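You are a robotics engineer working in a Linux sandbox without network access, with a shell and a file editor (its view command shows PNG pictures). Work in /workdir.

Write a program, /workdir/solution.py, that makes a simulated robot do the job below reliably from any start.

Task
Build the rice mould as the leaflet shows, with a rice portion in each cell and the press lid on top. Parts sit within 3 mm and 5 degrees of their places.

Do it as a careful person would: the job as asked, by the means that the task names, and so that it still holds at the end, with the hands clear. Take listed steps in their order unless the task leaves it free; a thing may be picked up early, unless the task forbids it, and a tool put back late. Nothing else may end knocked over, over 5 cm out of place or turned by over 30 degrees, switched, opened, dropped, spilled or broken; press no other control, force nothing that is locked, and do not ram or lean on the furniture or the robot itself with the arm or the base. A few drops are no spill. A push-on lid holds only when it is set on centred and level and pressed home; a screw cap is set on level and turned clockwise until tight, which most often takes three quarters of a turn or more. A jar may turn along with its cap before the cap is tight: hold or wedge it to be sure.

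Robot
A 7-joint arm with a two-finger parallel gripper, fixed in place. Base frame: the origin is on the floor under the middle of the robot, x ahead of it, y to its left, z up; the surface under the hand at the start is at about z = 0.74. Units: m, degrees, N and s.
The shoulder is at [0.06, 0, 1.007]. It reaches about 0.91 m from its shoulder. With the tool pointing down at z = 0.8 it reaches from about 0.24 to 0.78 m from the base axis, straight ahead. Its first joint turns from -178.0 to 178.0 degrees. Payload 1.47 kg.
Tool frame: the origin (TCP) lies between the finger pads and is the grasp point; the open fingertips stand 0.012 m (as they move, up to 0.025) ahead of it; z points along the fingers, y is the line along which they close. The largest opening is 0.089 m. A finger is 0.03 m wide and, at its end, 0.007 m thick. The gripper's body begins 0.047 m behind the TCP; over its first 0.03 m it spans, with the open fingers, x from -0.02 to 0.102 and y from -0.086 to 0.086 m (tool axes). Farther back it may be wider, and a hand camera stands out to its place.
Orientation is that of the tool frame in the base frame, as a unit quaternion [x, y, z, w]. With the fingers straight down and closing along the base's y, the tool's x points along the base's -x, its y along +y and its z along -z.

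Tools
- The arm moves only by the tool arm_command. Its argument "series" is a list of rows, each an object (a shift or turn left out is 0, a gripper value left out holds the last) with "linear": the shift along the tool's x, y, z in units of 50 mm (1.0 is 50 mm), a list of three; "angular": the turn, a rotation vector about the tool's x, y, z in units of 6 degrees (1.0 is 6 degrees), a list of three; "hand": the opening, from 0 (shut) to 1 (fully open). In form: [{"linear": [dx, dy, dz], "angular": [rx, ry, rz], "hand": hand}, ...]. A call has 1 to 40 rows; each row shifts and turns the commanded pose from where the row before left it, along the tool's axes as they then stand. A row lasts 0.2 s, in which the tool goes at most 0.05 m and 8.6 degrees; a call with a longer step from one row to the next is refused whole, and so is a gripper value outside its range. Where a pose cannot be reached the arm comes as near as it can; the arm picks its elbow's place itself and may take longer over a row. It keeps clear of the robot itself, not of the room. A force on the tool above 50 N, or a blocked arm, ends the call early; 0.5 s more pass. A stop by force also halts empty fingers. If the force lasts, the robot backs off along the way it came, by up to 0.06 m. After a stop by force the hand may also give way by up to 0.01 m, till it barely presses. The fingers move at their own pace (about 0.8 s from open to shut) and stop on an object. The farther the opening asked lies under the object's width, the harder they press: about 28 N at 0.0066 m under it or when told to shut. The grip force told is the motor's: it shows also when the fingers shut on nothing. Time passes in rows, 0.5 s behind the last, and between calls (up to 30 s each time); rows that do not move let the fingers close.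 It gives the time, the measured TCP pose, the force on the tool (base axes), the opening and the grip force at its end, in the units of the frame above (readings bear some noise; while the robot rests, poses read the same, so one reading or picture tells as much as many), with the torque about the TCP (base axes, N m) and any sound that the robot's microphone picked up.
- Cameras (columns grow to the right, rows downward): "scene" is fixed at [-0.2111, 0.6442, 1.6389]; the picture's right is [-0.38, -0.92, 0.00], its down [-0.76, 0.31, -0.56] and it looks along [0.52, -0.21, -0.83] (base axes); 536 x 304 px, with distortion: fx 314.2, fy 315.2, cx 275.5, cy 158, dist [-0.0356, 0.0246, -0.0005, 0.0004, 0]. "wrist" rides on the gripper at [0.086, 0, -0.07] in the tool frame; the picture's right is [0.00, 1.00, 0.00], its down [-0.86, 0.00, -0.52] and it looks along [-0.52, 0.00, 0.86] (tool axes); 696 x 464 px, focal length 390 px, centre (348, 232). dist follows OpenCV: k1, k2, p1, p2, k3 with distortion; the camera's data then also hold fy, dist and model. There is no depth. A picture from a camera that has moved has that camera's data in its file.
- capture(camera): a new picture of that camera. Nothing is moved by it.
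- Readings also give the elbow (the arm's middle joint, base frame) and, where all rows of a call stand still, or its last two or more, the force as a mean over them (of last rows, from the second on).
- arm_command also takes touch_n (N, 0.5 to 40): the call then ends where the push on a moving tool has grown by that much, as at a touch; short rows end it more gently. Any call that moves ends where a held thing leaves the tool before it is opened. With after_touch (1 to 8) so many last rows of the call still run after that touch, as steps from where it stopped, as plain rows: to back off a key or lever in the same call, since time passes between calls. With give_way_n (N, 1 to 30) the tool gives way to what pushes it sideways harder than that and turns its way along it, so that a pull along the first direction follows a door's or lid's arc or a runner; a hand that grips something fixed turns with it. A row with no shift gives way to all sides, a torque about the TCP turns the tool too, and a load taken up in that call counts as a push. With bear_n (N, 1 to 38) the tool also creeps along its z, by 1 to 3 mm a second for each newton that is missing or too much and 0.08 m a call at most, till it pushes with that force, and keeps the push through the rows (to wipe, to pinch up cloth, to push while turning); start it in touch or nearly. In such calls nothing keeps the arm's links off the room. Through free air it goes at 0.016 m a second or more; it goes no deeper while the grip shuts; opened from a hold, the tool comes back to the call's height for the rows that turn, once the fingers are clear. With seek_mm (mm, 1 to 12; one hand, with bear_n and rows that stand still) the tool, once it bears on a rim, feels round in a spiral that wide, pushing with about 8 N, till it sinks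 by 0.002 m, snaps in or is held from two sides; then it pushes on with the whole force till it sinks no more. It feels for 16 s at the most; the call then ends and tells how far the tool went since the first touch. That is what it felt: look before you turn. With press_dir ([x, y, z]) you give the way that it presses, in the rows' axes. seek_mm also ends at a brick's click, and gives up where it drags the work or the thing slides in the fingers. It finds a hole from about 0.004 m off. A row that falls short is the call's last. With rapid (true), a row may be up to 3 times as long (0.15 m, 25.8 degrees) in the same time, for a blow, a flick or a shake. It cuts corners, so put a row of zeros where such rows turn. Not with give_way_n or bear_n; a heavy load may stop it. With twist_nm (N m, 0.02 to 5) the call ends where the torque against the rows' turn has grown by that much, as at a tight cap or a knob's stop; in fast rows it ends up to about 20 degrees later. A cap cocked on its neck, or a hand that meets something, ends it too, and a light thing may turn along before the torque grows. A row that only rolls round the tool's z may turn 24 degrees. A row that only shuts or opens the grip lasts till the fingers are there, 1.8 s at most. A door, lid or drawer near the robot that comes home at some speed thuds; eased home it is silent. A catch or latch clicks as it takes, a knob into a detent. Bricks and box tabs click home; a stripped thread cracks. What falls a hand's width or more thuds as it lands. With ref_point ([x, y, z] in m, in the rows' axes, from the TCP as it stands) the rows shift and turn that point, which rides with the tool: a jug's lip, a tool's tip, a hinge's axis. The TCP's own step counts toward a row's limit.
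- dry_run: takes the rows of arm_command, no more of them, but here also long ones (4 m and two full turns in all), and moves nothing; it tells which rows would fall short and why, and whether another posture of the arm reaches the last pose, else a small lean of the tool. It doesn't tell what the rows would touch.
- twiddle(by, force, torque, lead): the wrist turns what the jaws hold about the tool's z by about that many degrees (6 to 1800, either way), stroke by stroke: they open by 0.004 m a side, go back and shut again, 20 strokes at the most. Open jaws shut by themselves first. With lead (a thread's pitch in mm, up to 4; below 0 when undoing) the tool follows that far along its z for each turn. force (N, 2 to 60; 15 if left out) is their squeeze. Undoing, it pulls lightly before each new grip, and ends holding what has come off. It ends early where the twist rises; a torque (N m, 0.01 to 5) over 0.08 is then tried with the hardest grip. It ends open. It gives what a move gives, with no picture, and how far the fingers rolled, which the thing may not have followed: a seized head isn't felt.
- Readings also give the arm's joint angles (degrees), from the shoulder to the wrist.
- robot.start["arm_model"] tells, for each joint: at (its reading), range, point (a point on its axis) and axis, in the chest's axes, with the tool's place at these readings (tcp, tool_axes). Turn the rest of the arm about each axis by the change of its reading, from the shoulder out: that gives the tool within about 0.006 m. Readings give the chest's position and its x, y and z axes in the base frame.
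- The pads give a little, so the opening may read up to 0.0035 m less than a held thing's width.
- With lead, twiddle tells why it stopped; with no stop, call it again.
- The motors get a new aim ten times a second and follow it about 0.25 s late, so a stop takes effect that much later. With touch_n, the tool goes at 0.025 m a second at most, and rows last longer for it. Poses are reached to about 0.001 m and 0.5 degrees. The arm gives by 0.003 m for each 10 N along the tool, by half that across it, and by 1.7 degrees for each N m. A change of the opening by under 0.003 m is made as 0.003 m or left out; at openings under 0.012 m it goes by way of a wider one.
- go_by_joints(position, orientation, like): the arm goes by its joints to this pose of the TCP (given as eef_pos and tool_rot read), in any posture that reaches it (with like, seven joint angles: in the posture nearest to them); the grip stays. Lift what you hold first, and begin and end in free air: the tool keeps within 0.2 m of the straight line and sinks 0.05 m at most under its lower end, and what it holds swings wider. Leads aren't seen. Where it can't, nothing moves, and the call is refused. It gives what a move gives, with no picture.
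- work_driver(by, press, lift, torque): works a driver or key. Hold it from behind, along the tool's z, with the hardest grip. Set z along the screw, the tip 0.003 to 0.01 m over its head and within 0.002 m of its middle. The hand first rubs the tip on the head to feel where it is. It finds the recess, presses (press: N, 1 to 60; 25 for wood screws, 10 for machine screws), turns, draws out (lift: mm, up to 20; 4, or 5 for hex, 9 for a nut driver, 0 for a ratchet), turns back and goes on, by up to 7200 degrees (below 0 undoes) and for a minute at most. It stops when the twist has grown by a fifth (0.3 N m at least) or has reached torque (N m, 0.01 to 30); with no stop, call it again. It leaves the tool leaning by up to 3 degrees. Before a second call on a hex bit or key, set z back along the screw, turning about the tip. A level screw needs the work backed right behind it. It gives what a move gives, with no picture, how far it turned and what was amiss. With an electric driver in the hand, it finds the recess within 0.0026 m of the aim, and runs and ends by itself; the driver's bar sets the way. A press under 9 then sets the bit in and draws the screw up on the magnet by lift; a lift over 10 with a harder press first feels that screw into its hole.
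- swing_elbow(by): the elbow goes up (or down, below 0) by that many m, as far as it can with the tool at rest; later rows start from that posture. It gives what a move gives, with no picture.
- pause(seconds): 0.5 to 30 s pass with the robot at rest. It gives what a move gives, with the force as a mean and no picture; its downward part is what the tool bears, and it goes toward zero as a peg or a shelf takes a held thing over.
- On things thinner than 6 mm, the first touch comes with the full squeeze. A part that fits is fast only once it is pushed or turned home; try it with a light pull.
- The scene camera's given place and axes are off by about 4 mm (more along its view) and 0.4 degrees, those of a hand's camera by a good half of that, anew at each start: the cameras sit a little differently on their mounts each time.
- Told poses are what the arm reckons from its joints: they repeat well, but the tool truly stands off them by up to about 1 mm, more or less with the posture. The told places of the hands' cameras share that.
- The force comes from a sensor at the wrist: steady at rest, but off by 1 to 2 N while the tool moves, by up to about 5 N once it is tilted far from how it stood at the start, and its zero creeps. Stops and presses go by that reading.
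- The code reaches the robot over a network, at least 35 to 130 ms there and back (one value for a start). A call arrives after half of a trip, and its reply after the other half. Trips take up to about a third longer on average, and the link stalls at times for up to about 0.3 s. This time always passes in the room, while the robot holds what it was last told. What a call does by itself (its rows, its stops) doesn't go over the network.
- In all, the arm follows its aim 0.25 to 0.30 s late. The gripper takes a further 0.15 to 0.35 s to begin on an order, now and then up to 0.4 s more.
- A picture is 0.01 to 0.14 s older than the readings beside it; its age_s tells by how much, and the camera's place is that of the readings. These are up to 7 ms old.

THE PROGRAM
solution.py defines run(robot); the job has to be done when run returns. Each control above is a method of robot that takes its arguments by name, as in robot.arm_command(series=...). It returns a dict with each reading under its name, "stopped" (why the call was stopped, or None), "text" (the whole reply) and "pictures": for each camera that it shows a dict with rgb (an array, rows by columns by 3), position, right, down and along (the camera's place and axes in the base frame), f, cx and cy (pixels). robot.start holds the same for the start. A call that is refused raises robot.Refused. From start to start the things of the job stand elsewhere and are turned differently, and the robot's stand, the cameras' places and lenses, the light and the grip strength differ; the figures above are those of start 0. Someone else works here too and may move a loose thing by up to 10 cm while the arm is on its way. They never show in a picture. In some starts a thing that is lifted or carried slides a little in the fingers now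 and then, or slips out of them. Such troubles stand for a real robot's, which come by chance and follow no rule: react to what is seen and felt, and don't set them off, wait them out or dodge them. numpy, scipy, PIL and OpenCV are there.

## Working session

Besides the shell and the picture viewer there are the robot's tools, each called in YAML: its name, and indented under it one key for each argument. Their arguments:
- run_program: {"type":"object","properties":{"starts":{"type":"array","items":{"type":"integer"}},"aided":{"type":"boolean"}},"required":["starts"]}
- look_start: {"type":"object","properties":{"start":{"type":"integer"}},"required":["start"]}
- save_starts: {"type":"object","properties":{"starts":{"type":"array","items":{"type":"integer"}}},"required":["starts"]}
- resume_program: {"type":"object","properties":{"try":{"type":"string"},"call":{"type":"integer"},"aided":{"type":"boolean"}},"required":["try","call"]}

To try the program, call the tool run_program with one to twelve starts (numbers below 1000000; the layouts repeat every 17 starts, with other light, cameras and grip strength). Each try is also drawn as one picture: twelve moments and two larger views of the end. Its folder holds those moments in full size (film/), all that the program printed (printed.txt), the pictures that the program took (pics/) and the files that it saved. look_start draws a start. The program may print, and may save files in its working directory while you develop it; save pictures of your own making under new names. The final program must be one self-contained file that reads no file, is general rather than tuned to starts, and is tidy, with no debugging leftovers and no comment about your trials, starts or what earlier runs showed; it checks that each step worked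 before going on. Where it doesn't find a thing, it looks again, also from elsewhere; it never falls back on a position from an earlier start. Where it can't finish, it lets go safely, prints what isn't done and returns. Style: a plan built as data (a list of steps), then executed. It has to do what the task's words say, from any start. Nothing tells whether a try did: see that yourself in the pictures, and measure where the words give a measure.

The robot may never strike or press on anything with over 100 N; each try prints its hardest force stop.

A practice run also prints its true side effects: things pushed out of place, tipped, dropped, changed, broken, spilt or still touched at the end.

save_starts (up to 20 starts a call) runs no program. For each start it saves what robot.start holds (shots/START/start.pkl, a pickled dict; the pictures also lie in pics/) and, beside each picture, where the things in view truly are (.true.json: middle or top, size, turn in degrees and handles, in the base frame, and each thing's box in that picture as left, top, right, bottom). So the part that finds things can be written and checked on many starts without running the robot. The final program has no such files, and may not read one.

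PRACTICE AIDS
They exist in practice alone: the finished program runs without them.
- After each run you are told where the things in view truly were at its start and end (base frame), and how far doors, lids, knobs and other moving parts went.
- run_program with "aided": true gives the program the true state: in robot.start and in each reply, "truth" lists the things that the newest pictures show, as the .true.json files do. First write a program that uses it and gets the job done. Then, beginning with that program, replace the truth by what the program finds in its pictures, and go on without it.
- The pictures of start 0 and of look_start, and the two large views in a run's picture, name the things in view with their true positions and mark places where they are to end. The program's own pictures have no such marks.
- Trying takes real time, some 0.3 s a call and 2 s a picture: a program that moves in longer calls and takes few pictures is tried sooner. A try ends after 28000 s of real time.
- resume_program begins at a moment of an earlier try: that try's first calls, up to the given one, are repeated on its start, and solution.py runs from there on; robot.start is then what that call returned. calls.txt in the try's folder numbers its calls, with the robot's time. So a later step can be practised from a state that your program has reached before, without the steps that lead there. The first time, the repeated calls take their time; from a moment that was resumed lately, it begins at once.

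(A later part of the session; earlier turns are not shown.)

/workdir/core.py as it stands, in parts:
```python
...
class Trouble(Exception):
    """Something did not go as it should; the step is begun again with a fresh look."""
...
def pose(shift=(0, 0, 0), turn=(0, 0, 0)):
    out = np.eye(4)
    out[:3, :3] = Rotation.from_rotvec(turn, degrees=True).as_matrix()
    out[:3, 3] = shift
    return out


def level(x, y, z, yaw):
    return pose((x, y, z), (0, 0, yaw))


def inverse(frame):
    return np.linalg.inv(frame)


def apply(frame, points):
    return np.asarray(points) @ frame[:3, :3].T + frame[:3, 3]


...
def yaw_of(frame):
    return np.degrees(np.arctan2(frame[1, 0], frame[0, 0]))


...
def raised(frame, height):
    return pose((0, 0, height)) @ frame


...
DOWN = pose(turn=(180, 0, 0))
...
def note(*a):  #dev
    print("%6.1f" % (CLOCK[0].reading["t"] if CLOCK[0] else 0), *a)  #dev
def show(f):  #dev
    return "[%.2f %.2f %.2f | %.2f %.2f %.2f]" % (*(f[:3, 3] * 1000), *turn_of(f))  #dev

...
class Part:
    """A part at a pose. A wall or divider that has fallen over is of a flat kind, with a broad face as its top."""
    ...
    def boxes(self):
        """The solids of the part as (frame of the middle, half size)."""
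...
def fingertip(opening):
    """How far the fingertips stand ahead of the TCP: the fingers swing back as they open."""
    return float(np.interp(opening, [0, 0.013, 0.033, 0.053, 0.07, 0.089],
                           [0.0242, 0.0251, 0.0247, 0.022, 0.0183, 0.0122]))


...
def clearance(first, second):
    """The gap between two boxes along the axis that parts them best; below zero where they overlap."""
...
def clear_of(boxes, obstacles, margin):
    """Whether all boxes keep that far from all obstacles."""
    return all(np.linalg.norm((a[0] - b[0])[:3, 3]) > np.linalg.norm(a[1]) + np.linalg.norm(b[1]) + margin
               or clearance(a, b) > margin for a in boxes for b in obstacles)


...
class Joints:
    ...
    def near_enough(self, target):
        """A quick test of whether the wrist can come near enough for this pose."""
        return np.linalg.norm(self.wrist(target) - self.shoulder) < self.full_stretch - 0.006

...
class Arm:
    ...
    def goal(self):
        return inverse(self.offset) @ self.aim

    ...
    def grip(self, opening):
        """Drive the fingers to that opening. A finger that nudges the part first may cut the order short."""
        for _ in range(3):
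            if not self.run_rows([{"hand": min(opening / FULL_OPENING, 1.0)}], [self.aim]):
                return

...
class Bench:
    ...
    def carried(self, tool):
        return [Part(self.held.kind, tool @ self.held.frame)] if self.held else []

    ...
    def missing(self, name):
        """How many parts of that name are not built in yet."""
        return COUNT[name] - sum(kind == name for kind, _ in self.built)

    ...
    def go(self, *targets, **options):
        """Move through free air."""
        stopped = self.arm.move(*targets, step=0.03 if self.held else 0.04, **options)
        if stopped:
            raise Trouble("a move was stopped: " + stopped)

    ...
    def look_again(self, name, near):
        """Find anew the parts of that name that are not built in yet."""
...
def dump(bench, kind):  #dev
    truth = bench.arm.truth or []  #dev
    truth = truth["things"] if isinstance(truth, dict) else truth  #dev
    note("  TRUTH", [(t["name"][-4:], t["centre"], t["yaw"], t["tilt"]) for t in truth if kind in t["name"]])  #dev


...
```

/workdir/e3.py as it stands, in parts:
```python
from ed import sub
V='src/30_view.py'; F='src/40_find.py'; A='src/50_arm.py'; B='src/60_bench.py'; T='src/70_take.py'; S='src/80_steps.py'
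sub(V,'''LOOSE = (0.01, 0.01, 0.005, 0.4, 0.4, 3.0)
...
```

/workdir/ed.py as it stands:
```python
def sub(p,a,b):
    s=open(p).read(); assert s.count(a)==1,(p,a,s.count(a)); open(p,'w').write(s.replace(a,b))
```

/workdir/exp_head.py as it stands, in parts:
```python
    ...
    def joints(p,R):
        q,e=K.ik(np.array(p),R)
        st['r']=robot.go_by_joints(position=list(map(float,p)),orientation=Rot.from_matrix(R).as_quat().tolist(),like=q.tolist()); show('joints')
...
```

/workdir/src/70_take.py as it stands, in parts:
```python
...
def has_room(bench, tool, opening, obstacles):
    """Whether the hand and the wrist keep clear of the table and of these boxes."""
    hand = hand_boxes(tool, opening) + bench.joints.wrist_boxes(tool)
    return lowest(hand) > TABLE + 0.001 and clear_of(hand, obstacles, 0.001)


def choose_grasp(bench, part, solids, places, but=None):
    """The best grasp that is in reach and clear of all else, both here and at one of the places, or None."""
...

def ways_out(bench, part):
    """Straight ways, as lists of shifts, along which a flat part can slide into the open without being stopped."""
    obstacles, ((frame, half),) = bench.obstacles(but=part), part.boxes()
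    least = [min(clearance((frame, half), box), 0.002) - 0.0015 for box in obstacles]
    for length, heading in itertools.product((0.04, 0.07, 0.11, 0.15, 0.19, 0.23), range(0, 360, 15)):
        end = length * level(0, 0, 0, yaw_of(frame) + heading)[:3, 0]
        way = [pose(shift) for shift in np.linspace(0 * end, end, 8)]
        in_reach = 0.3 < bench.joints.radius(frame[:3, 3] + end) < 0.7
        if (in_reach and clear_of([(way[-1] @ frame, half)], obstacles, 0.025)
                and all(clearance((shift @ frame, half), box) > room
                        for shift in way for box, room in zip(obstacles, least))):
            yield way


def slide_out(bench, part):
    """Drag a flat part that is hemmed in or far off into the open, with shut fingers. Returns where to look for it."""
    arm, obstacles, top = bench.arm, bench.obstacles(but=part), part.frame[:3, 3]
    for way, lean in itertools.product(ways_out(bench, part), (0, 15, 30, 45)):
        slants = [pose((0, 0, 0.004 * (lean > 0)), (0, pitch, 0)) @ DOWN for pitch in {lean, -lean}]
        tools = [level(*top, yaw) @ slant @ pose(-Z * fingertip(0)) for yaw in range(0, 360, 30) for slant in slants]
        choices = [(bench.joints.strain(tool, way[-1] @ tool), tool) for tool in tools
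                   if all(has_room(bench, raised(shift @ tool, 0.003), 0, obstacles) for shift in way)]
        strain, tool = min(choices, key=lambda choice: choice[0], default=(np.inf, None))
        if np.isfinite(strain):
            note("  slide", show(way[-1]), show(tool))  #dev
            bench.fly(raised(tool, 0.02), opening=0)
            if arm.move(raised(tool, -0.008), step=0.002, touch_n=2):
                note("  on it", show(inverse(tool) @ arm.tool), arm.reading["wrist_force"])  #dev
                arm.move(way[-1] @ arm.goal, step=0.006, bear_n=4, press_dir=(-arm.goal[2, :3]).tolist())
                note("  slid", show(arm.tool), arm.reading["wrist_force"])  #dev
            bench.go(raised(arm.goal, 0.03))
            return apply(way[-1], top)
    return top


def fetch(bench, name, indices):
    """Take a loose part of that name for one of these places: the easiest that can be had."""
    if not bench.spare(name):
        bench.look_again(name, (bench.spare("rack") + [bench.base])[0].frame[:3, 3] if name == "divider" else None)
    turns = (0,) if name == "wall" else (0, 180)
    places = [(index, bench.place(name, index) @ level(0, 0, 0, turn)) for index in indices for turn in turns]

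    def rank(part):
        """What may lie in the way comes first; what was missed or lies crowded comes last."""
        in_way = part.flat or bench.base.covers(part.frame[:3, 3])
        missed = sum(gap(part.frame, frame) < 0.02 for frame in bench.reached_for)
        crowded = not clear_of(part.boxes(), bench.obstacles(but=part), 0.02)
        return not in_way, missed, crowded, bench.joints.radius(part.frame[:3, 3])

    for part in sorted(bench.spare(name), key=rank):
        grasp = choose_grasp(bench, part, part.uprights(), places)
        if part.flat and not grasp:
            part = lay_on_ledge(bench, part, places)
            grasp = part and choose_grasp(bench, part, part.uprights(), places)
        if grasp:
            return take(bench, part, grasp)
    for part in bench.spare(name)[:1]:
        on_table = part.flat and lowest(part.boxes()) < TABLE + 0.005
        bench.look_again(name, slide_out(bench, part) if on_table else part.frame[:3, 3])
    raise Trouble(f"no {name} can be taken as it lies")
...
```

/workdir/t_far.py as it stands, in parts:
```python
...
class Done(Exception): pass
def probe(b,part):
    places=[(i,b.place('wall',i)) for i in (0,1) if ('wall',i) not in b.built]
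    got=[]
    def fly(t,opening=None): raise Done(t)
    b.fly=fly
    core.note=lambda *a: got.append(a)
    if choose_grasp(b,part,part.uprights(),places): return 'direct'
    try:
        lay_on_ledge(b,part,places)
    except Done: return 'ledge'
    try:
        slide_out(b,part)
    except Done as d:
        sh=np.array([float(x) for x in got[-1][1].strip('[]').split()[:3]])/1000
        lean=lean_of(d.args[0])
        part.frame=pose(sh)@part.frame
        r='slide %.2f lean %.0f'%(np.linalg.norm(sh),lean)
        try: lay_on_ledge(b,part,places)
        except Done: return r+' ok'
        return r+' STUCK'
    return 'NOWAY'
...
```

```bash
cd /workdir && python - <<'E'
s=open('src/70_take.py').read()
a=s.index('def ways_out'); b=s.index('def fetch')
s=s[:a]+'''def ways_out(bench, part):
    """Free ways along which a flat part can be dragged to where it can be taken: the point to press and the moves."""
    obstacles, ((frame, half),) = bench.obstacles(but=part), part.boxes()
    least = [min(clearance((frame, half), box), 0.002) - 0.0015 for box in obstacles]
    shares, ways = np.linspace(0, 1, 8), []
    for length, heading in itertools.product((0.04, 0.07, 0.11, 0.15, 0.19), range(0, 360, 15)):
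        shift = length * level(0, 0, 0, yaw_of(frame) + heading)[:3, 0]
        ways.append((part.frame[:3, 3], [pose(share * shift) for share in shares]))
    # A wall that is dragged by one end swings round its other end.
    for turn, end in itertools.product((25, -25, 35, -35, 45, -45), (X, -X) * (part.name == "wall")):
        pivot = pose(apply(frame, -half * end))
        ways.append((apply(part.frame, 0.85 * half * end),
                     [pivot @ level(0, 0, 0, share * turn) @ inverse(pivot) for share in shares]))
    for point, way in ways:
        nearly = Part(part.kind, way[-2] @ part.frame)
        if (clear_of([(way[-1] @ frame, half)], obstacles, 0.025)
                and all(clearance((move @ frame, half), box) > room
                        for move in way for box, room in zip(obstacles, least))
                and choose_grasp(bench, nearly, [nearly], [(None, nearly.frame)], but=part)):
            yield point, way


def slide_out(bench, part):
    """Drag a flat part that is hemmed in or far off into the open, with shut fingers. Returns where to look for it."""
    arm, obstacles = bench.arm, bench.obstacles(but=part)
    for (point, way), lean in ((one, lean) for one in ways_out(bench, part) for lean in (0, 15, 30, 45)):
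        slants = [pose((0, 0, 0.015 * np.sin(np.radians(lean))), (0, pitch, 0)) @ DOWN for pitch in {lean, -lean}]
        tools = [level(*point, yaw) @ slant @ pose(-Z * fingertip(0)) for yaw in range(0, 360, 30) for slant in slants]
        choices = [(bench.joints.strain(tool, way[-1] @ tool), tool) for tool in tools
                   if bench.joints.near_enough(tool)
                   and all(has_room(bench, raised(move @ tool, 0.003), 0, obstacles) for move in way)]
        strain, tool = min(choices, key=lambda choice: choice[0], default=(np.inf, None))
        if np.isfinite(strain):
            note("  slide", show(way[-1]), show(tool), way[-1])  #dev
            bench.fly(raised(tool, 0.02), opening=0)
            if arm.move(raised(tool, -0.008), step=0.002, touch_n=2):
                note("  on it", show(inverse(tool) @ arm.tool), arm.reading["wrist_force"])  #dev
                arm.move(*[move @ arm.goal for move in way], step=0.006, bear_n=4,
                         press_dir=(-arm.goal[2, :3]).tolist())
                note("  slid", show(arm.tool), arm.reading["wrist_force"])  #dev
            bench.go(raised(arm.goal, 0.03))
            return (way[-1] @ part.frame)[:3, 3]
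    return part.frame[:3, 3]


'''+s[b:]
open('src/70_take.py','w').write(s)
from ed import sub
sub('t_far.py','''        sh=np.array([float(x) for x in got[-1][1].strip('[]').split()[:3]])/1000
''','''        mv=got[-1][3]; sh=(mv@part.frame-part.frame)[:3,3]
''')
sub('t_far.py',"part.frame=pose(sh)@part.frame","part.frame=mv@part.frame")
sub('t_far.py',"r='slide %.2f lean %.0f'%(np.linalg.norm(sh),lean)","r='slide %.2f turn %.0f lean %.0f'%(np.linalg.norm(sh),yaw_of(mv),lean)")
E
sh mk.sh; (OMP_NUM_THREADS=1 python t_far.py 2 6 9 1 > o1.txt 2>&1 &  OMP_NUM_THREADS=1 python t_far.py 13 15 10 > o2.txt 2>&1; wait); cat o1.txt o2.txt
```

```text
2 w0 r0.73 ledge 3s; (on other); w1 r0.75 ledge 2s; w1 r0.82 slide 0.07 turn 0 lean 30 ok 4s
6 w0 r0.81 slide 0.04 turn 0 lean 30 ok 6s; w0 r0.74 ledge 3s; w1 r0.84 ledge 1s; w1 r0.90 slide 0.06 turn -25 lean 30 ok 3s
9 (on other); w0 r0.78 ledge 1s; w1 r0.82 NOWAY 3s; w1 r0.90 NOWAY 3s
1 (on other); w0 r0.62 ledge 19s; w1 r0.68 ledge 1s; w1 r0.75 slide 0.04 turn 0 lean 15 ok 2s
13 (on other); (on other); w1 r0.74 slide 0.04 turn 0 lean 15 ok 4s; w1 r0.82 slide 0.06 turn -25 lean 30 ok 6s
15 w0 r0.70 ledge 1s; (on other); w1 r0.76 ledge 1s; w1 r0.83 slide 0.07 turn 0 lean 30 ok 2s
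10 (on other); w0 r0.65 ledge 1s; w1 r0.69 ledge 1s; w1 r0.76 slide 0.04 turn 0 lean 15 ok 2s
```

```bash
cd /workdir && python - <<'E'
from ed import sub
sub('src/70_take.py','clear_of([(way[-1] @ frame, half)], obstacles, 0.025)','clear_of([(way[-1] @ frame, half)], obstacles, 0.008 if part.name == "wall" else 0.025)')
E
sh mk.sh; OMP_NUM_THREADS=1 python t_far.py 9 13; cat > x_topple.py <<'E'

_put = put
DONE = []
def put(bench):
    if bench.held.kind == "wall" and bench.missing("wall") == 1 and not DONE:
        DONE.append(1)
        part, = bench.carried(bench.arm.goal)
        out = np.sign(part.frame[:2, 1] @ part.frame[:2, 3])
        now = part.frame[2, 1] * out
        if now > -0.3:
            turn = part.frame @ pose(turn=(-out * (25 + np.degrees(now)), 0, 0)) @ inverse(part.frame)
            note("tilt", now)
        bench.arm.grip(0.07)
        note("DROPPED", show(part.frame))
        raise Trouble("dropped")
    _put(bench)
PLAN = PLAN[:4]
E
cat core.py x_topple.py > solution.py
```

```text
9 (on other); w0 r0.78 ledge 1s; w1 r0.82 slide 0.11 turn 0 lean 30 ok 2s; w1 r0.90 NOWAY 3s
13 (on other); (on other); w1 r0.74 slide 0.04 turn 0 lean 15 ok 4s; w1 r0.82 slide 0.15 turn 0 lean 30 ok 5s
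```

run_program:
  starts: [13,2,6,9,15]
  aided: true

```text
start 13: the program ran to its end; ended at 135 s after 85 calls; force stops 0; side effects: none; picture: runs/055_start13/film.png
truly, at the start (base frame, m): mould base middle [0.585, 0.058, 0.753], turned -92.0 degrees; slotted wall middle [0.738, 0.395, 0.765], turned -61.0 degrees; slotted wall middle [0.627, 0.375, 0.765], turned 85.0 degrees; divider middle [0.512, 0.432, 0.772], turned -79.0 degrees; divider middle [0.518, 0.396, 0.772], turned -79.0 degrees; divider middle [0.525, 0.361, 0.772], turned -79.0 degrees; divider middle [0.532, 0.325, 0.772], turned -79.0 degrees; divider middle [0.538, 0.29, 0.772], turned -79.0 degrees; divider middle [0.545, 0.255, 0.772], turned -79.0 degrees; rice portion middle [0.494, -0.222, 0.76], turned -81.0 degrees; rice portion middle [0.505, -0.291, 0.76], turned -81.0 degrees; rice portion middle [0.515, -0.36, 0.76], turned -81.0 degrees; rice portion middle [0.581, -0.244, 0.76], turned -81.0 degrees; rice portion middle [0.591, -0.313, 0.76], turned -81.0 degrees; press lid middle [0.739, 0.005, 0.764], turned -100.0 degrees; divider rack middle [0.528, 0.343, 0.751], turned -79.0 degrees
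truly, at the end (base frame, m): mould base middle [0.585, 0.058, 0.753], turned -92.0 degrees; slotted wall middle [0.62, 0.056, 0.781], turned -92.0 degrees; slotted wall middle [0.55, 0.06, 0.781], turned 88.0 degrees; divider middle [0.512, 0.432, 0.772], turned -79.0 degrees; divider middle [0.518, 0.396, 0.772], turned -79.0 degrees; divider middle [0.525, 0.361, 0.772], turned -79.0 degrees; divider middle [0.532, 0.325, 0.772], turned -79.0 degrees; divider middle [0.538, 0.29, 0.772], turned -79.0 degrees; divider middle [0.545, 0.255, 0.772], turned -79.0 degrees; rice portion middle [0.494, -0.222, 0.76], turned -81.0 degrees; rice portion middle [0.505, -0.291, 0.76], turned -81.0 degrees; rice portion middle [0.515, -0.36, 0.76], turned -81.0 degrees; rice portion middle [0.581, -0.244, 0.76], turned -81.0 degrees; rice portion middle [0.591, -0.313, 0.76], turned -81.0 degrees; press lid middle [0.739, 0.005, 0.764], turned -100.0 degrees; divider rack middle [0.528, 0.343, 0.751], turned -79.0 degrees

start 2: the program ran to its end; ended at 133 s after 87 calls; force stops 0; side effects: none; picture: runs/055_start2/film.png
truly, at the start (base frame, m): mould base middle [0.534, -0.006, 0.753], turned -73.0 degrees; slotted wall middle [0.775, 0.32, 0.765], turned -91.0 degrees; slotted wall middle [0.66, 0.345, 0.765], turned 85.0 degrees; divider middle [0.561, 0.385, 0.772], turned -101.0 degrees; divider middle [0.554, 0.35, 0.772], turned -101.0 degrees; divider middle [0.547, 0.315, 0.772], turned -101.0 degrees; divider middle [0.54, 0.279, 0.772], turned -101.0 degrees; divider middle [0.533, 0.244, 0.772], turned -101.0 degrees; divider middle [0.526, 0.209, 0.772], turned -101.0 degrees; rice portion middle [0.538, -0.263, 0.76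], turned -114.0 degrees; rice portion middle [0.51, -0.327, 0.76], turned -114.0 degrees; rice portion middle [0.481, -0.391, 0.76], turned -114.0 degrees; rice portion middle [0.599, -0.328, 0.76], turned -114.0 degrees; rice portion middle [0.57, -0.392, 0.76], turned -114.0 degrees; press lid middle [0.75, 0.013, 0.764], turned -103.0 degrees; red tray middle [0.547, -0.344, 0.745], turned -114.0 degrees
truly, at the end (base frame, m): mould base middle [0.534, -0.006, 0.753], turned -73.0 degrees; slotted wall middle [0.5, -0.016, 0.781], turned 107.0 degrees; slotted wall middle [0.567, 0.005, 0.781], turned -73.0 degrees; divider middle [0.561, 0.385, 0.772], turned -101.0 degrees; divider middle [0.554, 0.35, 0.772], turned -101.0 degrees; divider middle [0.547, 0.315, 0.772], turned -101.0 degrees; divider middle [0.54, 0.279, 0.772], turned -101.0 degrees; divider middle [0.533, 0.244, 0.772], turned -101.0 degrees; divider middle [0.526, 0.209, 0.772], turned -101.0 degrees; rice portion middle [0.599, -0.328, 0.76], turned -114.0 degrees; rice portion middle [0.57, -0.392, 0.76], turned -114.0 degrees; press lid middle [0.75, 0.013, 0.764], turned -103.0 degrees; divider rack middle [0.543, 0.297, 0.751], turned -101.0 degrees; red tray middle [0.547, -0.344, 0.745], turned -114.0 degrees

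start 6: the program ran to its end; ended at 152 s after 93 calls; force stops 0; side effects: none; picture: runs/055_start6/film.png
truly, at the start (base frame, m): mould base middle [0.534, 0.026, 0.753], turned -22.0 degrees; slotted wall middle [0.853, 0.356, 0.765], turned -112.0 degrees; slotted wall middle [0.735, 0.375, 0.765], turned 89.0 degrees; divider middle [0.602, 0.425, 0.772], turned -127.0 degrees; divider middle [0.58, 0.396, 0.772], turned -127.0 degrees; divider middle [0.559, 0.367, 0.772], turned -127.0 degrees; divider middle [0.538, 0.338, 0.772], turned -127.0 degrees; divider middle [0.516, 0.309, 0.772], turned -127.0 degrees; divider middle [0.495, 0.28, 0.772], turned -127.0 degrees; rice portion middle [0.667, -0.174, 0.76], turned -110.0 degrees; rice portion middle [0.642, -0.24, 0.76], turned -110.0 degrees; rice portion middle [0.618, -0.305, 0.76], turned -110.0 degrees; rice portion middle [0.731, -0.235, 0.76], turned -110.0 degrees; rice portion middle [0.707, -0.301, 0.76], turned -110.0 degrees; press lid middle [0.785, 0.081, 0.764], turned -82.0 degrees; red tray middle [0.681, -0.254, 0.745], turned -110.0 degrees
truly, at the end (base frame, m): mould base middle [0.534, 0.026, 0.753], turned -22.0 degrees; slotted wall middle [0.521, -0.007, 0.781], turned 158.0 degrees; slotted wall middle [0.547, 0.059, 0.781], turned -22.0 degrees; divider middle [0.602, 0.425, 0.772], turned -127.0 degrees; divider middle [0.58, 0.396, 0.772], turned -127.0 degrees; divider middle [0.559, 0.367, 0.772], turned -127.0 degrees; divider middle [0.538, 0.338, 0.772], turned -127.0 degrees; divider middle [0.516, 0.309, 0.772], turned -127.0 degrees; divider middle [0.495, 0.28, 0.772], turned -127.0 degrees; rice portion middle [0.667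, -0.174, 0.76], turned -110.0 degrees; rice portion middle [0.642, -0.24, 0.76], turned -110.0 degrees; rice portion middle [0.618, -0.305, 0.76], turned -110.0 degrees; rice portion middle [0.731, -0.235, 0.76], turned -110.0 degrees; rice portion middle [0.707, -0.301, 0.76], turned -110.0 degrees; press lid middle [0.785, 0.081, 0.764], turned -82.0 degrees; divider rack middle [0.548, 0.353, 0.751], turned -127.0 degrees

start 9: the program ran to its end; ended at 176 s after 103 calls; force stops 0; side effects: none; picture: runs/055_start9/film.png
truly, at the start (base frame, m): mould base middle [0.671, -0.049, 0.753], turned -100.0 degrees; slotted wall middle [0.893, 0.226, 0.765], turned -88.0 degrees; slotted wall middle [0.811, 0.294, 0.765], turned 68.0 degrees; divider middle [0.662, 0.341, 0.772], turned -96.0 degrees; divider middle [0.659, 0.305, 0.772], turned -96.0 degrees; divider middle [0.655, 0.269, 0.772], turned -96.0 degrees; divider middle [0.651, 0.234, 0.772], turned -96.0 degrees; divider middle [0.647, 0.198, 0.772], turned -96.0 degrees; divider middle [0.644, 0.162, 0.772], turned -96.0 degrees; rice portion middle [0.545, -0.293, 0.76], turned -87.0 degrees; rice portion middle [0.548, -0.363, 0.76], turned -87.0 degrees; rice portion middle [0.552, -0.433, 0.76], turned -87.0 degrees; rice portion middle [0.628, -0.324, 0.76], turned -87.0 degrees; rice portion middle [0.632, -0.394, 0.76], turned -87.0 degrees; press lid middle [0.86, -0.074, 0.764], turned -95.0 degrees
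truly, at the end (base frame, m): mould base middle [0.671, -0.049, 0.753], turned -100.0 degrees; slotted wall middle [0.636, -0.042, 0.781], turned 80.0 degrees; slotted wall middle [0.706, -0.055, 0.781], turned -100.0 degrees; divider middle [0.647, 0.198, 0.772], turned -96.0 degrees; divider middle [0.644, 0.162, 0.772], turned -96.0 degrees; rice portion middle [0.545, -0.293, 0.76], turned -87.0 degrees; rice portion middle [0.548, -0.363, 0.76], turned -87.0 degrees; rice portion middle [0.552, -0.433, 0.76], turned -87.0 degrees; rice portion middle [0.628, -0.324, 0.76], turned -87.0 degrees; rice portion middle [0.632, -0.394, 0.76], turned -87.0 degrees; press lid middle [0.86, -0.074, 0.764], turned -95.0 degrees; divider rack middle [0.653, 0.251, 0.751], turned -96.0 degrees; red tray middle [0.589, -0.361, 0.745], turned -87.0 degrees; mould leaflet middle [1.071, -0.155, 0.873], turned -87.0 degrees

start 15: the program ran to its end; ended at 144 s after 91 calls; force stops 0; side effects: none; picture: runs/055_start15/film.png
truly, at the start (base frame, m): mould base middle [0.593, -0.049, 0.753], turned -79.0 degrees; slotted wall middle [0.807, 0.28, 0.765], turned -97.0 degrees; slotted wall middle [0.667, 0.279, 0.765], turned 91.0 degrees; divider middle [0.582, 0.366, 0.772], turned -102.0 degrees; divider middle [0.575, 0.33, 0.772], turned -102.0 degrees; divider middle [0.568, 0.295, 0.772], turned -102.0 degrees; divider middle [0.56, 0.26, 0.772], turned -102.0 degrees; divider middle [0.553, 0.225, 0.772], turned -102.0 degrees; divider middle [0.546, 0.189, 0.772], turned -102.0 degrees; rice portion middle [0.494, -0.324, 0.76], turned -78.0 degrees; rice portion middle [0.509, -0.392, 0.76], turned -78.0 degrees; rice portion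 middle [0.524, -0.461, 0.76], turned -78.0 degrees; rice portion middle [0.581, -0.34, 0.76], turned -78.0 degrees; rice portion middle [0.596, -0.409, 0.76], turned -78.0 degrees; press lid middle [0.779, -0.017, 0.764], turned 77.0 degrees; red tray middle [0.549, -0.384, 0.745], turned -78.0 degrees
truly, at the end (base frame, m): mould base middle [0.593, -0.049, 0.753], turned -79.0 degrees; slotted wall middle [0.559, -0.057, 0.781], turned 101.0 degrees; slotted wall middle [0.627, -0.042, 0.781], turned -79.0 degrees; divider middle [0.582, 0.366, 0.772], turned -102.0 degrees; divider middle [0.575, 0.33, 0.772], turned -102.0 degrees; divider middle [0.568, 0.295, 0.772], turned -102.0 degrees; divider middle [0.56, 0.26, 0.772], turned -102.0 degrees; divider middle [0.553, 0.225, 0.772], turned -102.0 degrees; divider middle [0.546, 0.189, 0.772], turned -102.0 degrees; rice portion middle [0.494, -0.324, 0.76], turned -78.0 degrees; rice portion middle [0.509, -0.392, 0.76], turned -78.0 degrees; rice portion middle [0.524, -0.461, 0.76], turned -78.0 degrees; rice portion middle [0.581, -0.34, 0.76], turned -78.0 degrees; rice portion middle [0.596, -0.409, 0.76], turned -78.0 degrees; press lid middle [0.779, -0.017, 0.764], turned 77.0 degrees; red tray middle [0.549, -0.384, 0.745], turned -78.0 degrees
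```

```bash
cd /workdir && cat > x_topple.py <<'E'

_take = take
DONE = []
def take(bench, part, grasp):
    if part.kind == "wall" and bench.missing("wall") == 1 and not DONE:
        DONE.append(1)
        out = np.sign(part.frame[:2, 1] @ part.frame[:2, 3]) * part.frame[:3, 1]
        tool = raised(pose(-0.028 * out) @ part.frame @ grasp.approach, 0.012)
        bench.fly(tool, opening=0.0)
        bench.arm.grip(0.088)
        bench.go(raised(pose(-0.02 * out) @ tool, 0.04))
        bench.look_again("wall", part.frame[:3, 3])
        dump(bench, "wall")
        raise Trouble("toppled")
    _take(bench, part, grasp)
PLAN = PLAN[:4]
E
cat core.py x_topple.py > solution.py
```

```text
(no output)
```

run_program:
  starts: [13,2,6,15]
  aided: true

```text
start 13: the program ran to its end; ended at 490 s after 211 calls; force stops 0; side effects: none; picture: runs/056_start13/film.png
truly, at the start (base frame, m): mould base middle [0.585, 0.058, 0.753], turned -92.0 degrees; slotted wall middle [0.738, 0.395, 0.765], turned -61.0 degrees; slotted wall middle [0.627, 0.375, 0.765], turned 85.0 degrees; divider middle [0.512, 0.432, 0.772], turned -79.0 degrees; divider middle [0.518, 0.396, 0.772], turned -79.0 degrees; divider middle [0.525, 0.361, 0.772], turned -79.0 degrees; divider middle [0.532, 0.325, 0.772], turned -79.0 degrees; divider middle [0.538, 0.29, 0.772], turned -79.0 degrees; divider middle [0.545, 0.255, 0.772], turned -79.0 degrees; rice portion middle [0.494, -0.222, 0.76], turned -81.0 degrees; rice portion middle [0.505, -0.291, 0.76], turned -81.0 degrees; rice portion middle [0.515, -0.36, 0.76], turned -81.0 degrees; rice portion middle [0.581, -0.244, 0.76], turned -81.0 degrees; rice portion middle [0.591, -0.313, 0.76],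 turned -81.0 degrees; press lid middle [0.739, 0.005, 0.764], turned -100.0 degrees; divider rack middle [0.528, 0.343, 0.751], turned -79.0 degrees
truly, at the end (base frame, m): mould base middle [0.585, 0.058, 0.753], turned -92.0 degrees; slotted wall middle [0.563, 0.511, 0.746], turned -47.0 degrees; slotted wall middle [0.549, 0.06, 0.781], turned 88.0 degrees; divider middle [0.512, 0.432, 0.772], turned -79.0 degrees; divider middle [0.518, 0.396, 0.772], turned -79.0 degrees; divider middle [0.525, 0.361, 0.772], turned -79.0 degrees; divider middle [0.532, 0.325, 0.772], turned -79.0 degrees; divider middle [0.538, 0.29, 0.772], turned -79.0 degrees; divider middle [0.545, 0.255, 0.772], turned -79.0 degrees; rice portion middle [0.494, -0.222, 0.76], turned -81.0 degrees; rice portion middle [0.505, -0.291, 0.76], turned -81.0 degrees; rice portion middle [0.515, -0.36, 0.76], turned -81.0 degrees; rice portion middle [0.581, -0.244, 0.76], turned -81.0 degrees; rice portion middle [0.591, -0.313, 0.76], turned -81.0 degrees; press lid middle [0.739, 0.005, 0.764], turned -100.0 degrees; divider rack middle [0.528, 0.343, 0.751], turned -79.0 degrees

start 2: the program ran to its end; ended at 268 s after 145 calls; force stops 0; side effects: none; picture: runs/056_start2/film.png
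truly, at the start (base frame, m): mould base middle [0.534, -0.006, 0.753], turned -73.0 degrees; slotted wall middle [0.775, 0.32, 0.765], turned -91.0 degrees; slotted wall middle [0.66, 0.345, 0.765], turned 85.0 degrees; divider middle [0.561, 0.385, 0.772], turned -101.0 degrees; divider middle [0.554, 0.35, 0.772], turned -101.0 degrees; divider middle [0.547, 0.315, 0.772], turned -101.0 degrees; divider middle [0.54, 0.279, 0.772], turned -101.0 degrees; divider middle [0.533, 0.244, 0.772], turned -101.0 degrees; divider middle [0.526, 0.209, 0.772], turned -101.0 degrees; rice portion middle [0.538, -0.263, 0.76], turned -114.0 degrees; rice portion middle [0.51, -0.327, 0.76], turned -114.0 degrees; rice portion middle [0.481, -0.391, 0.76], turned -114.0 degrees; rice portion middle [0.599, -0.328, 0.76], turned -114.0 degrees; rice portion middle [0.57, -0.392, 0.76], turned -114.0 degrees; press lid middle [0.75, 0.013, 0.764], turned -103.0 degrees; red tray middle [0.547, -0.344, 0.745], turned -114.0 degrees
truly, at the end (base frame, m): mould base middle [0.534, -0.006, 0.753], turned -73.0 degrees; slotted wall middle [0.501, -0.015, 0.781], turned -73.0 degrees; slotted wall middle [0.567, 0.005, 0.781], turned -73.0 degrees; divider middle [0.561, 0.385, 0.772], turned -101.0 degrees; divider middle [0.554, 0.35, 0.772], turned -101.0 degrees; divider middle [0.547, 0.315, 0.772], turned -101.0 degrees; divider middle [0.54, 0.279, 0.772], turned -101.0 degrees; divider middle [0.533, 0.244, 0.772], turned -101.0 degrees; divider middle [0.526, 0.209, 0.772], turned -101.0 degrees; rice portion middle [0.599, -0.328, 0.76], turned -114.0 degrees; press lid middle [0.75, 0.013, 0.764], turned -103.0 degrees; divider rack middle [0.543, 0.297,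 0.751], turned -101.0 degrees; red tray middle [0.547, -0.344, 0.745], turned -114.0 degrees

start 6: the program ran to its end; ended at 281 s after 149 calls; force stops 0; side effects: none; picture: runs/056_start6/film.png
truly, at the start (base frame, m): mould base middle [0.534, 0.026, 0.753], turned -22.0 degrees; slotted wall middle [0.853, 0.356, 0.765], turned -112.0 degrees; slotted wall middle [0.735, 0.375, 0.765], turned 89.0 degrees; divider middle [0.602, 0.425, 0.772], turned -127.0 degrees; divider middle [0.58, 0.396, 0.772], turned -127.0 degrees; divider middle [0.559, 0.367, 0.772], turned -127.0 degrees; divider middle [0.538, 0.338, 0.772], turned -127.0 degrees; divider middle [0.516, 0.309, 0.772], turned -127.0 degrees; divider middle [0.495, 0.28, 0.772], turned -127.0 degrees; rice portion middle [0.667, -0.174, 0.76], turned -110.0 degrees; rice portion middle [0.642, -0.24, 0.76], turned -110.0 degrees; rice portion middle [0.618, -0.305, 0.76], turned -110.0 degrees; rice portion middle [0.731, -0.235, 0.76], turned -110.0 degrees; rice portion middle [0.707, -0.301, 0.76], turned -110.0 degrees; press lid middle [0.785, 0.081, 0.764], turned -82.0 degrees; red tray middle [0.681, -0.254, 0.745], turned -110.0 degrees
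truly, at the end (base frame, m): mould base middle [0.534, 0.026, 0.753], turned -22.0 degrees; slotted wall middle [0.521, -0.006, 0.781], turned 158.0 degrees; slotted wall middle [0.547, 0.059, 0.781], turned -22.0 degrees; divider middle [0.602, 0.425, 0.772], turned -127.0 degrees; divider middle [0.58, 0.396, 0.772], turned -127.0 degrees; divider middle [0.559, 0.367, 0.772], turned -127.0 degrees; divider middle [0.538, 0.338, 0.772], turned -127.0 degrees; divider middle [0.516, 0.309, 0.772], turned -127.0 degrees; divider middle [0.495, 0.28, 0.772], turned -127.0 degrees; rice portion middle [0.667, -0.174, 0.76], turned -110.0 degrees; rice portion middle [0.642, -0.24, 0.76], turned -110.0 degrees; rice portion middle [0.618, -0.305, 0.76], turned -110.0 degrees; rice portion middle [0.731, -0.235, 0.76], turned -110.0 degrees; rice portion middle [0.707, -0.301, 0.76], turned -110.0 degrees; press lid middle [0.785, 0.081, 0.764], turned -82.0 degrees; red tray middle [0.681, -0.254, 0.745], turned -110.0 degrees

start 15: the program ran to its end; ended at 267 s after 148 calls; force stops 0; side effects: none; picture: runs/056_start15/film.png
truly, at the start (base frame, m): mould base middle [0.593, -0.049, 0.753], turned -79.0 degrees; slotted wall middle [0.807, 0.28, 0.765], turned -97.0 degrees; slotted wall middle [0.667, 0.279, 0.765], turned 91.0 degrees; divider middle [0.582, 0.366, 0.772], turned -102.0 degrees; divider middle [0.575, 0.33, 0.772], turned -102.0 degrees; divider middle [0.568, 0.295, 0.772], turned -102.0 degrees; divider middle [0.56, 0.26, 0.772], turned -102.0 degrees; divider middle [0.553, 0.225, 0.772], turned -102.0 degrees; divider middle [0.546, 0.189, 0.772], turned -102.0 degrees; rice portion middle [0.494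, -0.324, 0.76], turned -78.0 degrees; rice portion middle [0.509, -0.392, 0.76], turned -78.0 degrees; rice portion middle [0.524, -0.461, 0.76], turned -78.0 degrees; rice portion middle [0.581, -0.34, 0.76], turned -78.0 degrees; rice portion middle [0.596, -0.409, 0.76], turned -78.0 degrees; press lid middle [0.779, -0.017, 0.764], turned 77.0 degrees; red tray middle [0.549, -0.384, 0.745], turned -78.0 degrees
truly, at the end (base frame, m): mould base middle [0.593, -0.049, 0.753], turned -79.0 degrees; slotted wall middle [0.559, -0.056, 0.781], turned 101.0 degrees; slotted wall middle [0.628, -0.043, 0.781], turned -79.0 degrees; divider middle [0.582, 0.366, 0.772], turned -102.0 degrees; divider middle [0.575, 0.33, 0.772], turned -102.0 degrees; divider middle [0.568, 0.295, 0.772], turned -102.0 degrees; divider middle [0.56, 0.26, 0.772], turned -102.0 degrees; divider middle [0.553, 0.225, 0.772], turned -102.0 degrees; divider middle [0.546, 0.189, 0.772], turned -102.0 degrees; rice portion middle [0.494, -0.324, 0.76], turned -78.0 degrees; rice portion middle [0.509, -0.392, 0.76], turned -78.0 degrees; rice portion middle [0.524, -0.461, 0.76], turned -78.0 degrees; rice portion middle [0.581, -0.34, 0.76], turned -78.0 degrees; rice portion middle [0.596, -0.409, 0.76], turned -78.0 degrees; press lid middle [0.779, -0.017, 0.764], turned 77.0 degrees; red tray middle [0.549, -0.384, 0.745], turned -78.0 degrees
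```

```bash
cd /workdir && ls && cp final_053.py solution.py && cat runs/056_start13/printed.txt | cut -c1-220 | head -150
```

```text
base.py
chk.sh
core.py
dev.py
e1.py
e2.py
e3.py
e4.py
ed.py
exp_head.py
fin.sh
final_027.py
final_033.py
final_041.py
final_052.py
final_053.py
m_a.png
m_b.png
mk.sh
mkres.py
mont.py
o.png
o1.txt
o2.txt
old_solution_014.py
pics
pics_at.py
replay.py
runs
shots
sol_before_wrap.py
solution.py
src
src_ctx5
src_ctx7
src_ctx8
src_ctx9
start0
t_127.py
t_146.py
t_185.py
t_185b.py
t_51.py
t_c2.py
t_cal.py
t_cal2.py
t_cal3.py
t_col.py
t_end.py
t_f.py
t_false.py
t_far.py
t_find.py
t_flat.py
t_h.py
t_inh.py
t_lid.py
t_lid2.py
t_off.py
t_placed.py
t_plan.py
t_plan2.py
t_r2.py
t_r3.py
t_r4.py
t_rack.py
t_raise.py
t_raise2.py
t_raise3.py
t_rd.py
t_reach.py
t_rice.py
t_ricelog.py
t_stray.py
t_stray2.py
t_v.py
t_w.py
t_w2.py
tr.sh
v
wrap.py
x_cross.py
x_drop.py
x_drop2.py
x_dropw.py
x_move.py
x_poke.py
x_res.py
x_rice.py
x_survey.py
x_topple.py
x_wall.py
x_wall2.py
   0.0 == find the base
   5.5 survey {'base': [1.0]}
  23.3 cal [0.25 1.63 -6.76 | -0.12 -0.09 0.02] [584.24 58.20 766.00 | 0.00 0.00 87.83]
  23.3 == find the parts
  39.6 survey {'wall': [0.85, 0.84], 'rack': [0.85], 'rice': [1.0, 0.99, 0.98, 0.96, 0.94], 'lid': [1.0]}
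  39.6 == wall 1
  39.6 grasp wall r 0.678 0 0 0 0.033 0.012 eye 0.062
  45.0   confirm 1.00 1 [0.57 -1.53 0.00 | 0.00 0.00 -0.09] T(0.5 0.1 0.0 yaw 0 tilt 0)
  51.6   grip 0.0122 20.7 [0.2, 0.0, 0.1] [-0.02 0.25 0.14 | 0.42 0.23 0.44]
  59.5   inhand 0.0122 20.6 T(-0.6 -0.9 -4.8 yaw 0 tilt 0)
  59.5   hold quality 0.98
  59.5   held [-0.34 -0.24 -4.45 | 0.00 0.47 0.12] T(-0.0 -0.7 -0.4 yaw 0 tilt 0)
  59.5   track [0.89] [-0.17 -0.20 0.00 | 0.00 0.00 -0.04]
  65.5   inhand 0.0122 20.9 T(0.3 0.0 -0.9 yaw 0 tilt 0)
  65.5   hold quality 0.95
  65.5   held [0.13 -0.08 0.17 | -0.00 -0.31 0.03] T(0.0 0.1 -1.1 yaw 0 tilt 0)
  65.5   track [0.89] [0.00 -0.03 0.00 | 0.00 0.00 -0.05]
  69.1   seat 0 [0.51 0.13 -0.88 | -0.08 0.08 0.17] [-0.3, -0.2, 0.4] [0.08, -0.05, 0.05]
  70.6   let go 0.0275 0.1 [-0.4, 0.0, 0.2]
  74.6   check 1.00 [0.53 0.05 0.69 | 0.00 0.06 -0.11]
  74.6   placed T(0.6 0.5 0.0 yaw 0 tilt 0)
  74.6 == wall 2
  74.6 grasp wall r 0.783 0 0 15 0.033 0.012 eye 0.067
  94.3 survey {'wall': [(0.84, 'flat wall')]}
 124.0   askew [0.96 0.96 0.96 0.96] flat wall [759.97 407.17 752.60 | -0.27 -0.36 119.27]
 124.0   stray at [760.22 407.32 752.00 | 0.00 0.00 119.29]
 124.0   TRUTH [('wall', [0.761, 0.408, 0.746], -61.0, 90), ('wall', [0.549, 0.06, 0.781], 88.0, 0)]
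wall 2: toppled
 124.0 TROUBLE toppled
 124.0 grasp flat_wall r 0.716 0.06 -12 0 0.01 0.05 eye 0.066
 124.0   slide [-95.94 -53.82 0.00 | 0.00 0.00 0.00] [749.74 401.27 780.46 | -161.14 -43.18 -43.18] [[ 1.          0.          0.         -0.09593605]
 [ 0.          1.          0.         -0.05381705]
 [ 0.          0.          1.          0.        ]
 [ 0.          0.          0.          1.        ]]
 145.6   on it [-0.31 0.49 -0.23 | 0.00 -0.10 0.11] [-0.3, 0.5, 1.1]
 150.5   slid [654.25 348.36 774.20 | -161.17 -43.01 -43.19] [-0.3, 0.7, 0.6]
 154.8 survey {'wall': [(0.82, 'flat wall')]}
 182.8   askew [0.94 0.94 0.94] flat wall [695.86 376.61 752.16 | -0.14 -0.49 132.79]
 182.8   stray at [695.89 376.65 752.00 | 0.00 0.00 132.79]
wall 2: no wall can be taken as it lies
 182.8 TROUBLE no wall can be taken as it lies
 182.8 grasp flat_wall r 0.724 0 12 0 0.01 0.05 eye 0.066
 182.8   slide [-33.84 21.32 0.00 | 0.00 0.00 0.00] [690.47 373.52 779.26 | -168.77 -45.22 -22.22] [[ 1.          0.          0.         -0.03384286]
 [ 0.          1.          0.          0.02132277]
 [ 0.          0.          1.          0.        ]
 [ 0.          0.          0.          1.        ]]
 203.3   on it [-0.12 0.10 -0.29 | 0.06 -0.12 -0.03] [-0.1, 0.6, 1.1]
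 205.4   slid [657.35 395.44 779.31 | -168.71 -45.26 -22.37] [0.6, 0.0, 3.9]
 220.4 survey {'wall': [(0.84, 'flat wall')]}
 252.9   askew [0.94 0.94 0.94] flat wall [666.03 396.53 752.27 | -0.07 -0.45 132.79]
 252.9   stray at [666.05 396.61 752.00 | 0.00 0.00 132.76]
wall 2: no wall can be taken as it lies
 252.9 TROUBLE no wall can be taken as it lies
 252.9 grasp flat_wall r 0.719 0 12 0 0.01 0.05 eye 0.066
 252.9   slide [-27.16 29.37 0.00 | 0.00 0.00 0.00] [660.63 393.48 779.26 | -168.77 -45.22 -22.22] [[ 1.          0.          0.         -0.02715893]
 [ 0.          1.          0.          0.02936652]
 [ 0.          0.          1.          0.        ]
 [ 0.          0.          0.          1.        ]]
 273.5   on it [-0.48 -0.18 -0.51 | -0.09 -0.03 0.07] [0.2, 0.6, 0.4]
 275.6   slid [632.72 423.94 779.73 | -168.78 -45.33 -22.58] [0.1, 0.9, 4.2]
 282.2 survey {'wall': [(0.77, 'flat wall')]}
 309.7   askew [0.94 0.94 0.94 0.94] flat wall [639.27 426.51 752.20 | -0.02 -0.20 133.15]
 309.7   stray at [639.29 426.54 752.00 | 0.00 0.00 133.15]
wall 2: no wall can be taken as it lies
 309.7 TROUBLE no wall can be taken as it lies
 309.7 grasp flat_wall r 0.716 0 6 0 0.01 0.05 eye 0.075
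 309.7   slide [-27.36 29.18 0.00 | 0.00 0.00 0.00] [633.86 423.41 779.26 | -168.77 -45.22 -22.22] [[ 1.          0.          0.         -0.0273581 ]
 [ 0.          1.          0.          0.02918106]
 [ 0.          0.          1.          0.        ]
 [ 0.          0.          0.          1.        ]]
 329.5   on it [0.00 0.13 -0.49 | -0.12 0.08 0.06] [0.5, 0.4, 0.8]
 331.6   slid [608.12 452.64 779.43 | -168.63 -45.29 -22.91] [1.4, -0.3, 3.9]
 338.2 survey {'wall': [(0.83, 'flat wall')]}
 367.1   askew [0.95 0.95 0.95 0.95] flat wall [613.90 454.36 752.28 | -0.10 -0.25 133.30]
 367.1   stray at [613.95 454.39 752.00 | 0.00 0.00 133.30]
wall 2: no wall can be taken as it lies
 367.1 TROUBLE no wall can be taken as it lies
 367.1 grasp flat_wall r 0.715 0 0 0 0.01 0.05 eye 0.083
 367.1   slide [-27.43 29.11 0.00 | 0.00 0.00 0.00] [613.95 454.39 776.20 | 173.87 46.59 0.00] [[ 1.          0.          0.         -0.02743114]
 [ 0.          1.          0.          0.02911242]
 [ 0.          0.          1.          0.        ]
 [ 0.          0.          0.          1.        ]]
 386.9   on it [0.25 -0.48 -0.44 | -0.22 -0.06 -0.13] [0.4, 0.2, 0.7]
 389.0   slid [587.22 483.83 776.44 | 173.70 46.75 0.18] [1.1, -0.5, 3.9]
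 395.4 survey {'wall': [(0.84, 'flat wall')]}
 422.6   askew [0.95 0.95 0.95 0.95] flat wall [588.10 482.12 752.49 | 0.00 -0.11 133.46]
 422.6   stray at [588.16 482.17 752.00 | 0.00 0.00 133.46]
wall 2: no wall can be taken as it lies
 422.6 TROUBLE no wall can be taken as it lies
 422.6 grasp flat_wall r 0.715 0 0 0 0.01 0.05 eye 0.083
 422.6   slide [-27.51 29.03 0.00 | 0.00 0.00 0.00] [588.16 482.17 776.20 | 173.87 46.59 0.00] [[ 1.          0.          0.         -0.02751497]
 [ 0.          1.          0.          0.02903319]
 [ 0.          0.          1.          0.        ]
 [ 0.          0.          0.          1.        ]]
 442.7   on it [-0.01 -0.08 -0.35 | -0.03 0.11 -0.13] [0.4, 0.1, 1.2]
 444.7   slid [562.02 511.64 776.35 | 173.76 47.00 0.54] [1.8, -0.9, 3.7]
 451.9 survey {'wall': [(0.85, 'flat wall')]}
 479.2   askew [0.95 0.95 0.95 0.95] flat wall [562.45 511.15 752.33 | 0.04 -0.04 133.51]
 479.2   stray at [562.38 511.24 752.00 | 0.00 0.00 133.52]
wall 2: no wall can be taken as it lies
 479.2 TROUBLE no wall can be taken as it lies
Not done: wall 2
END                                                                                                                                                                                                                         
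```

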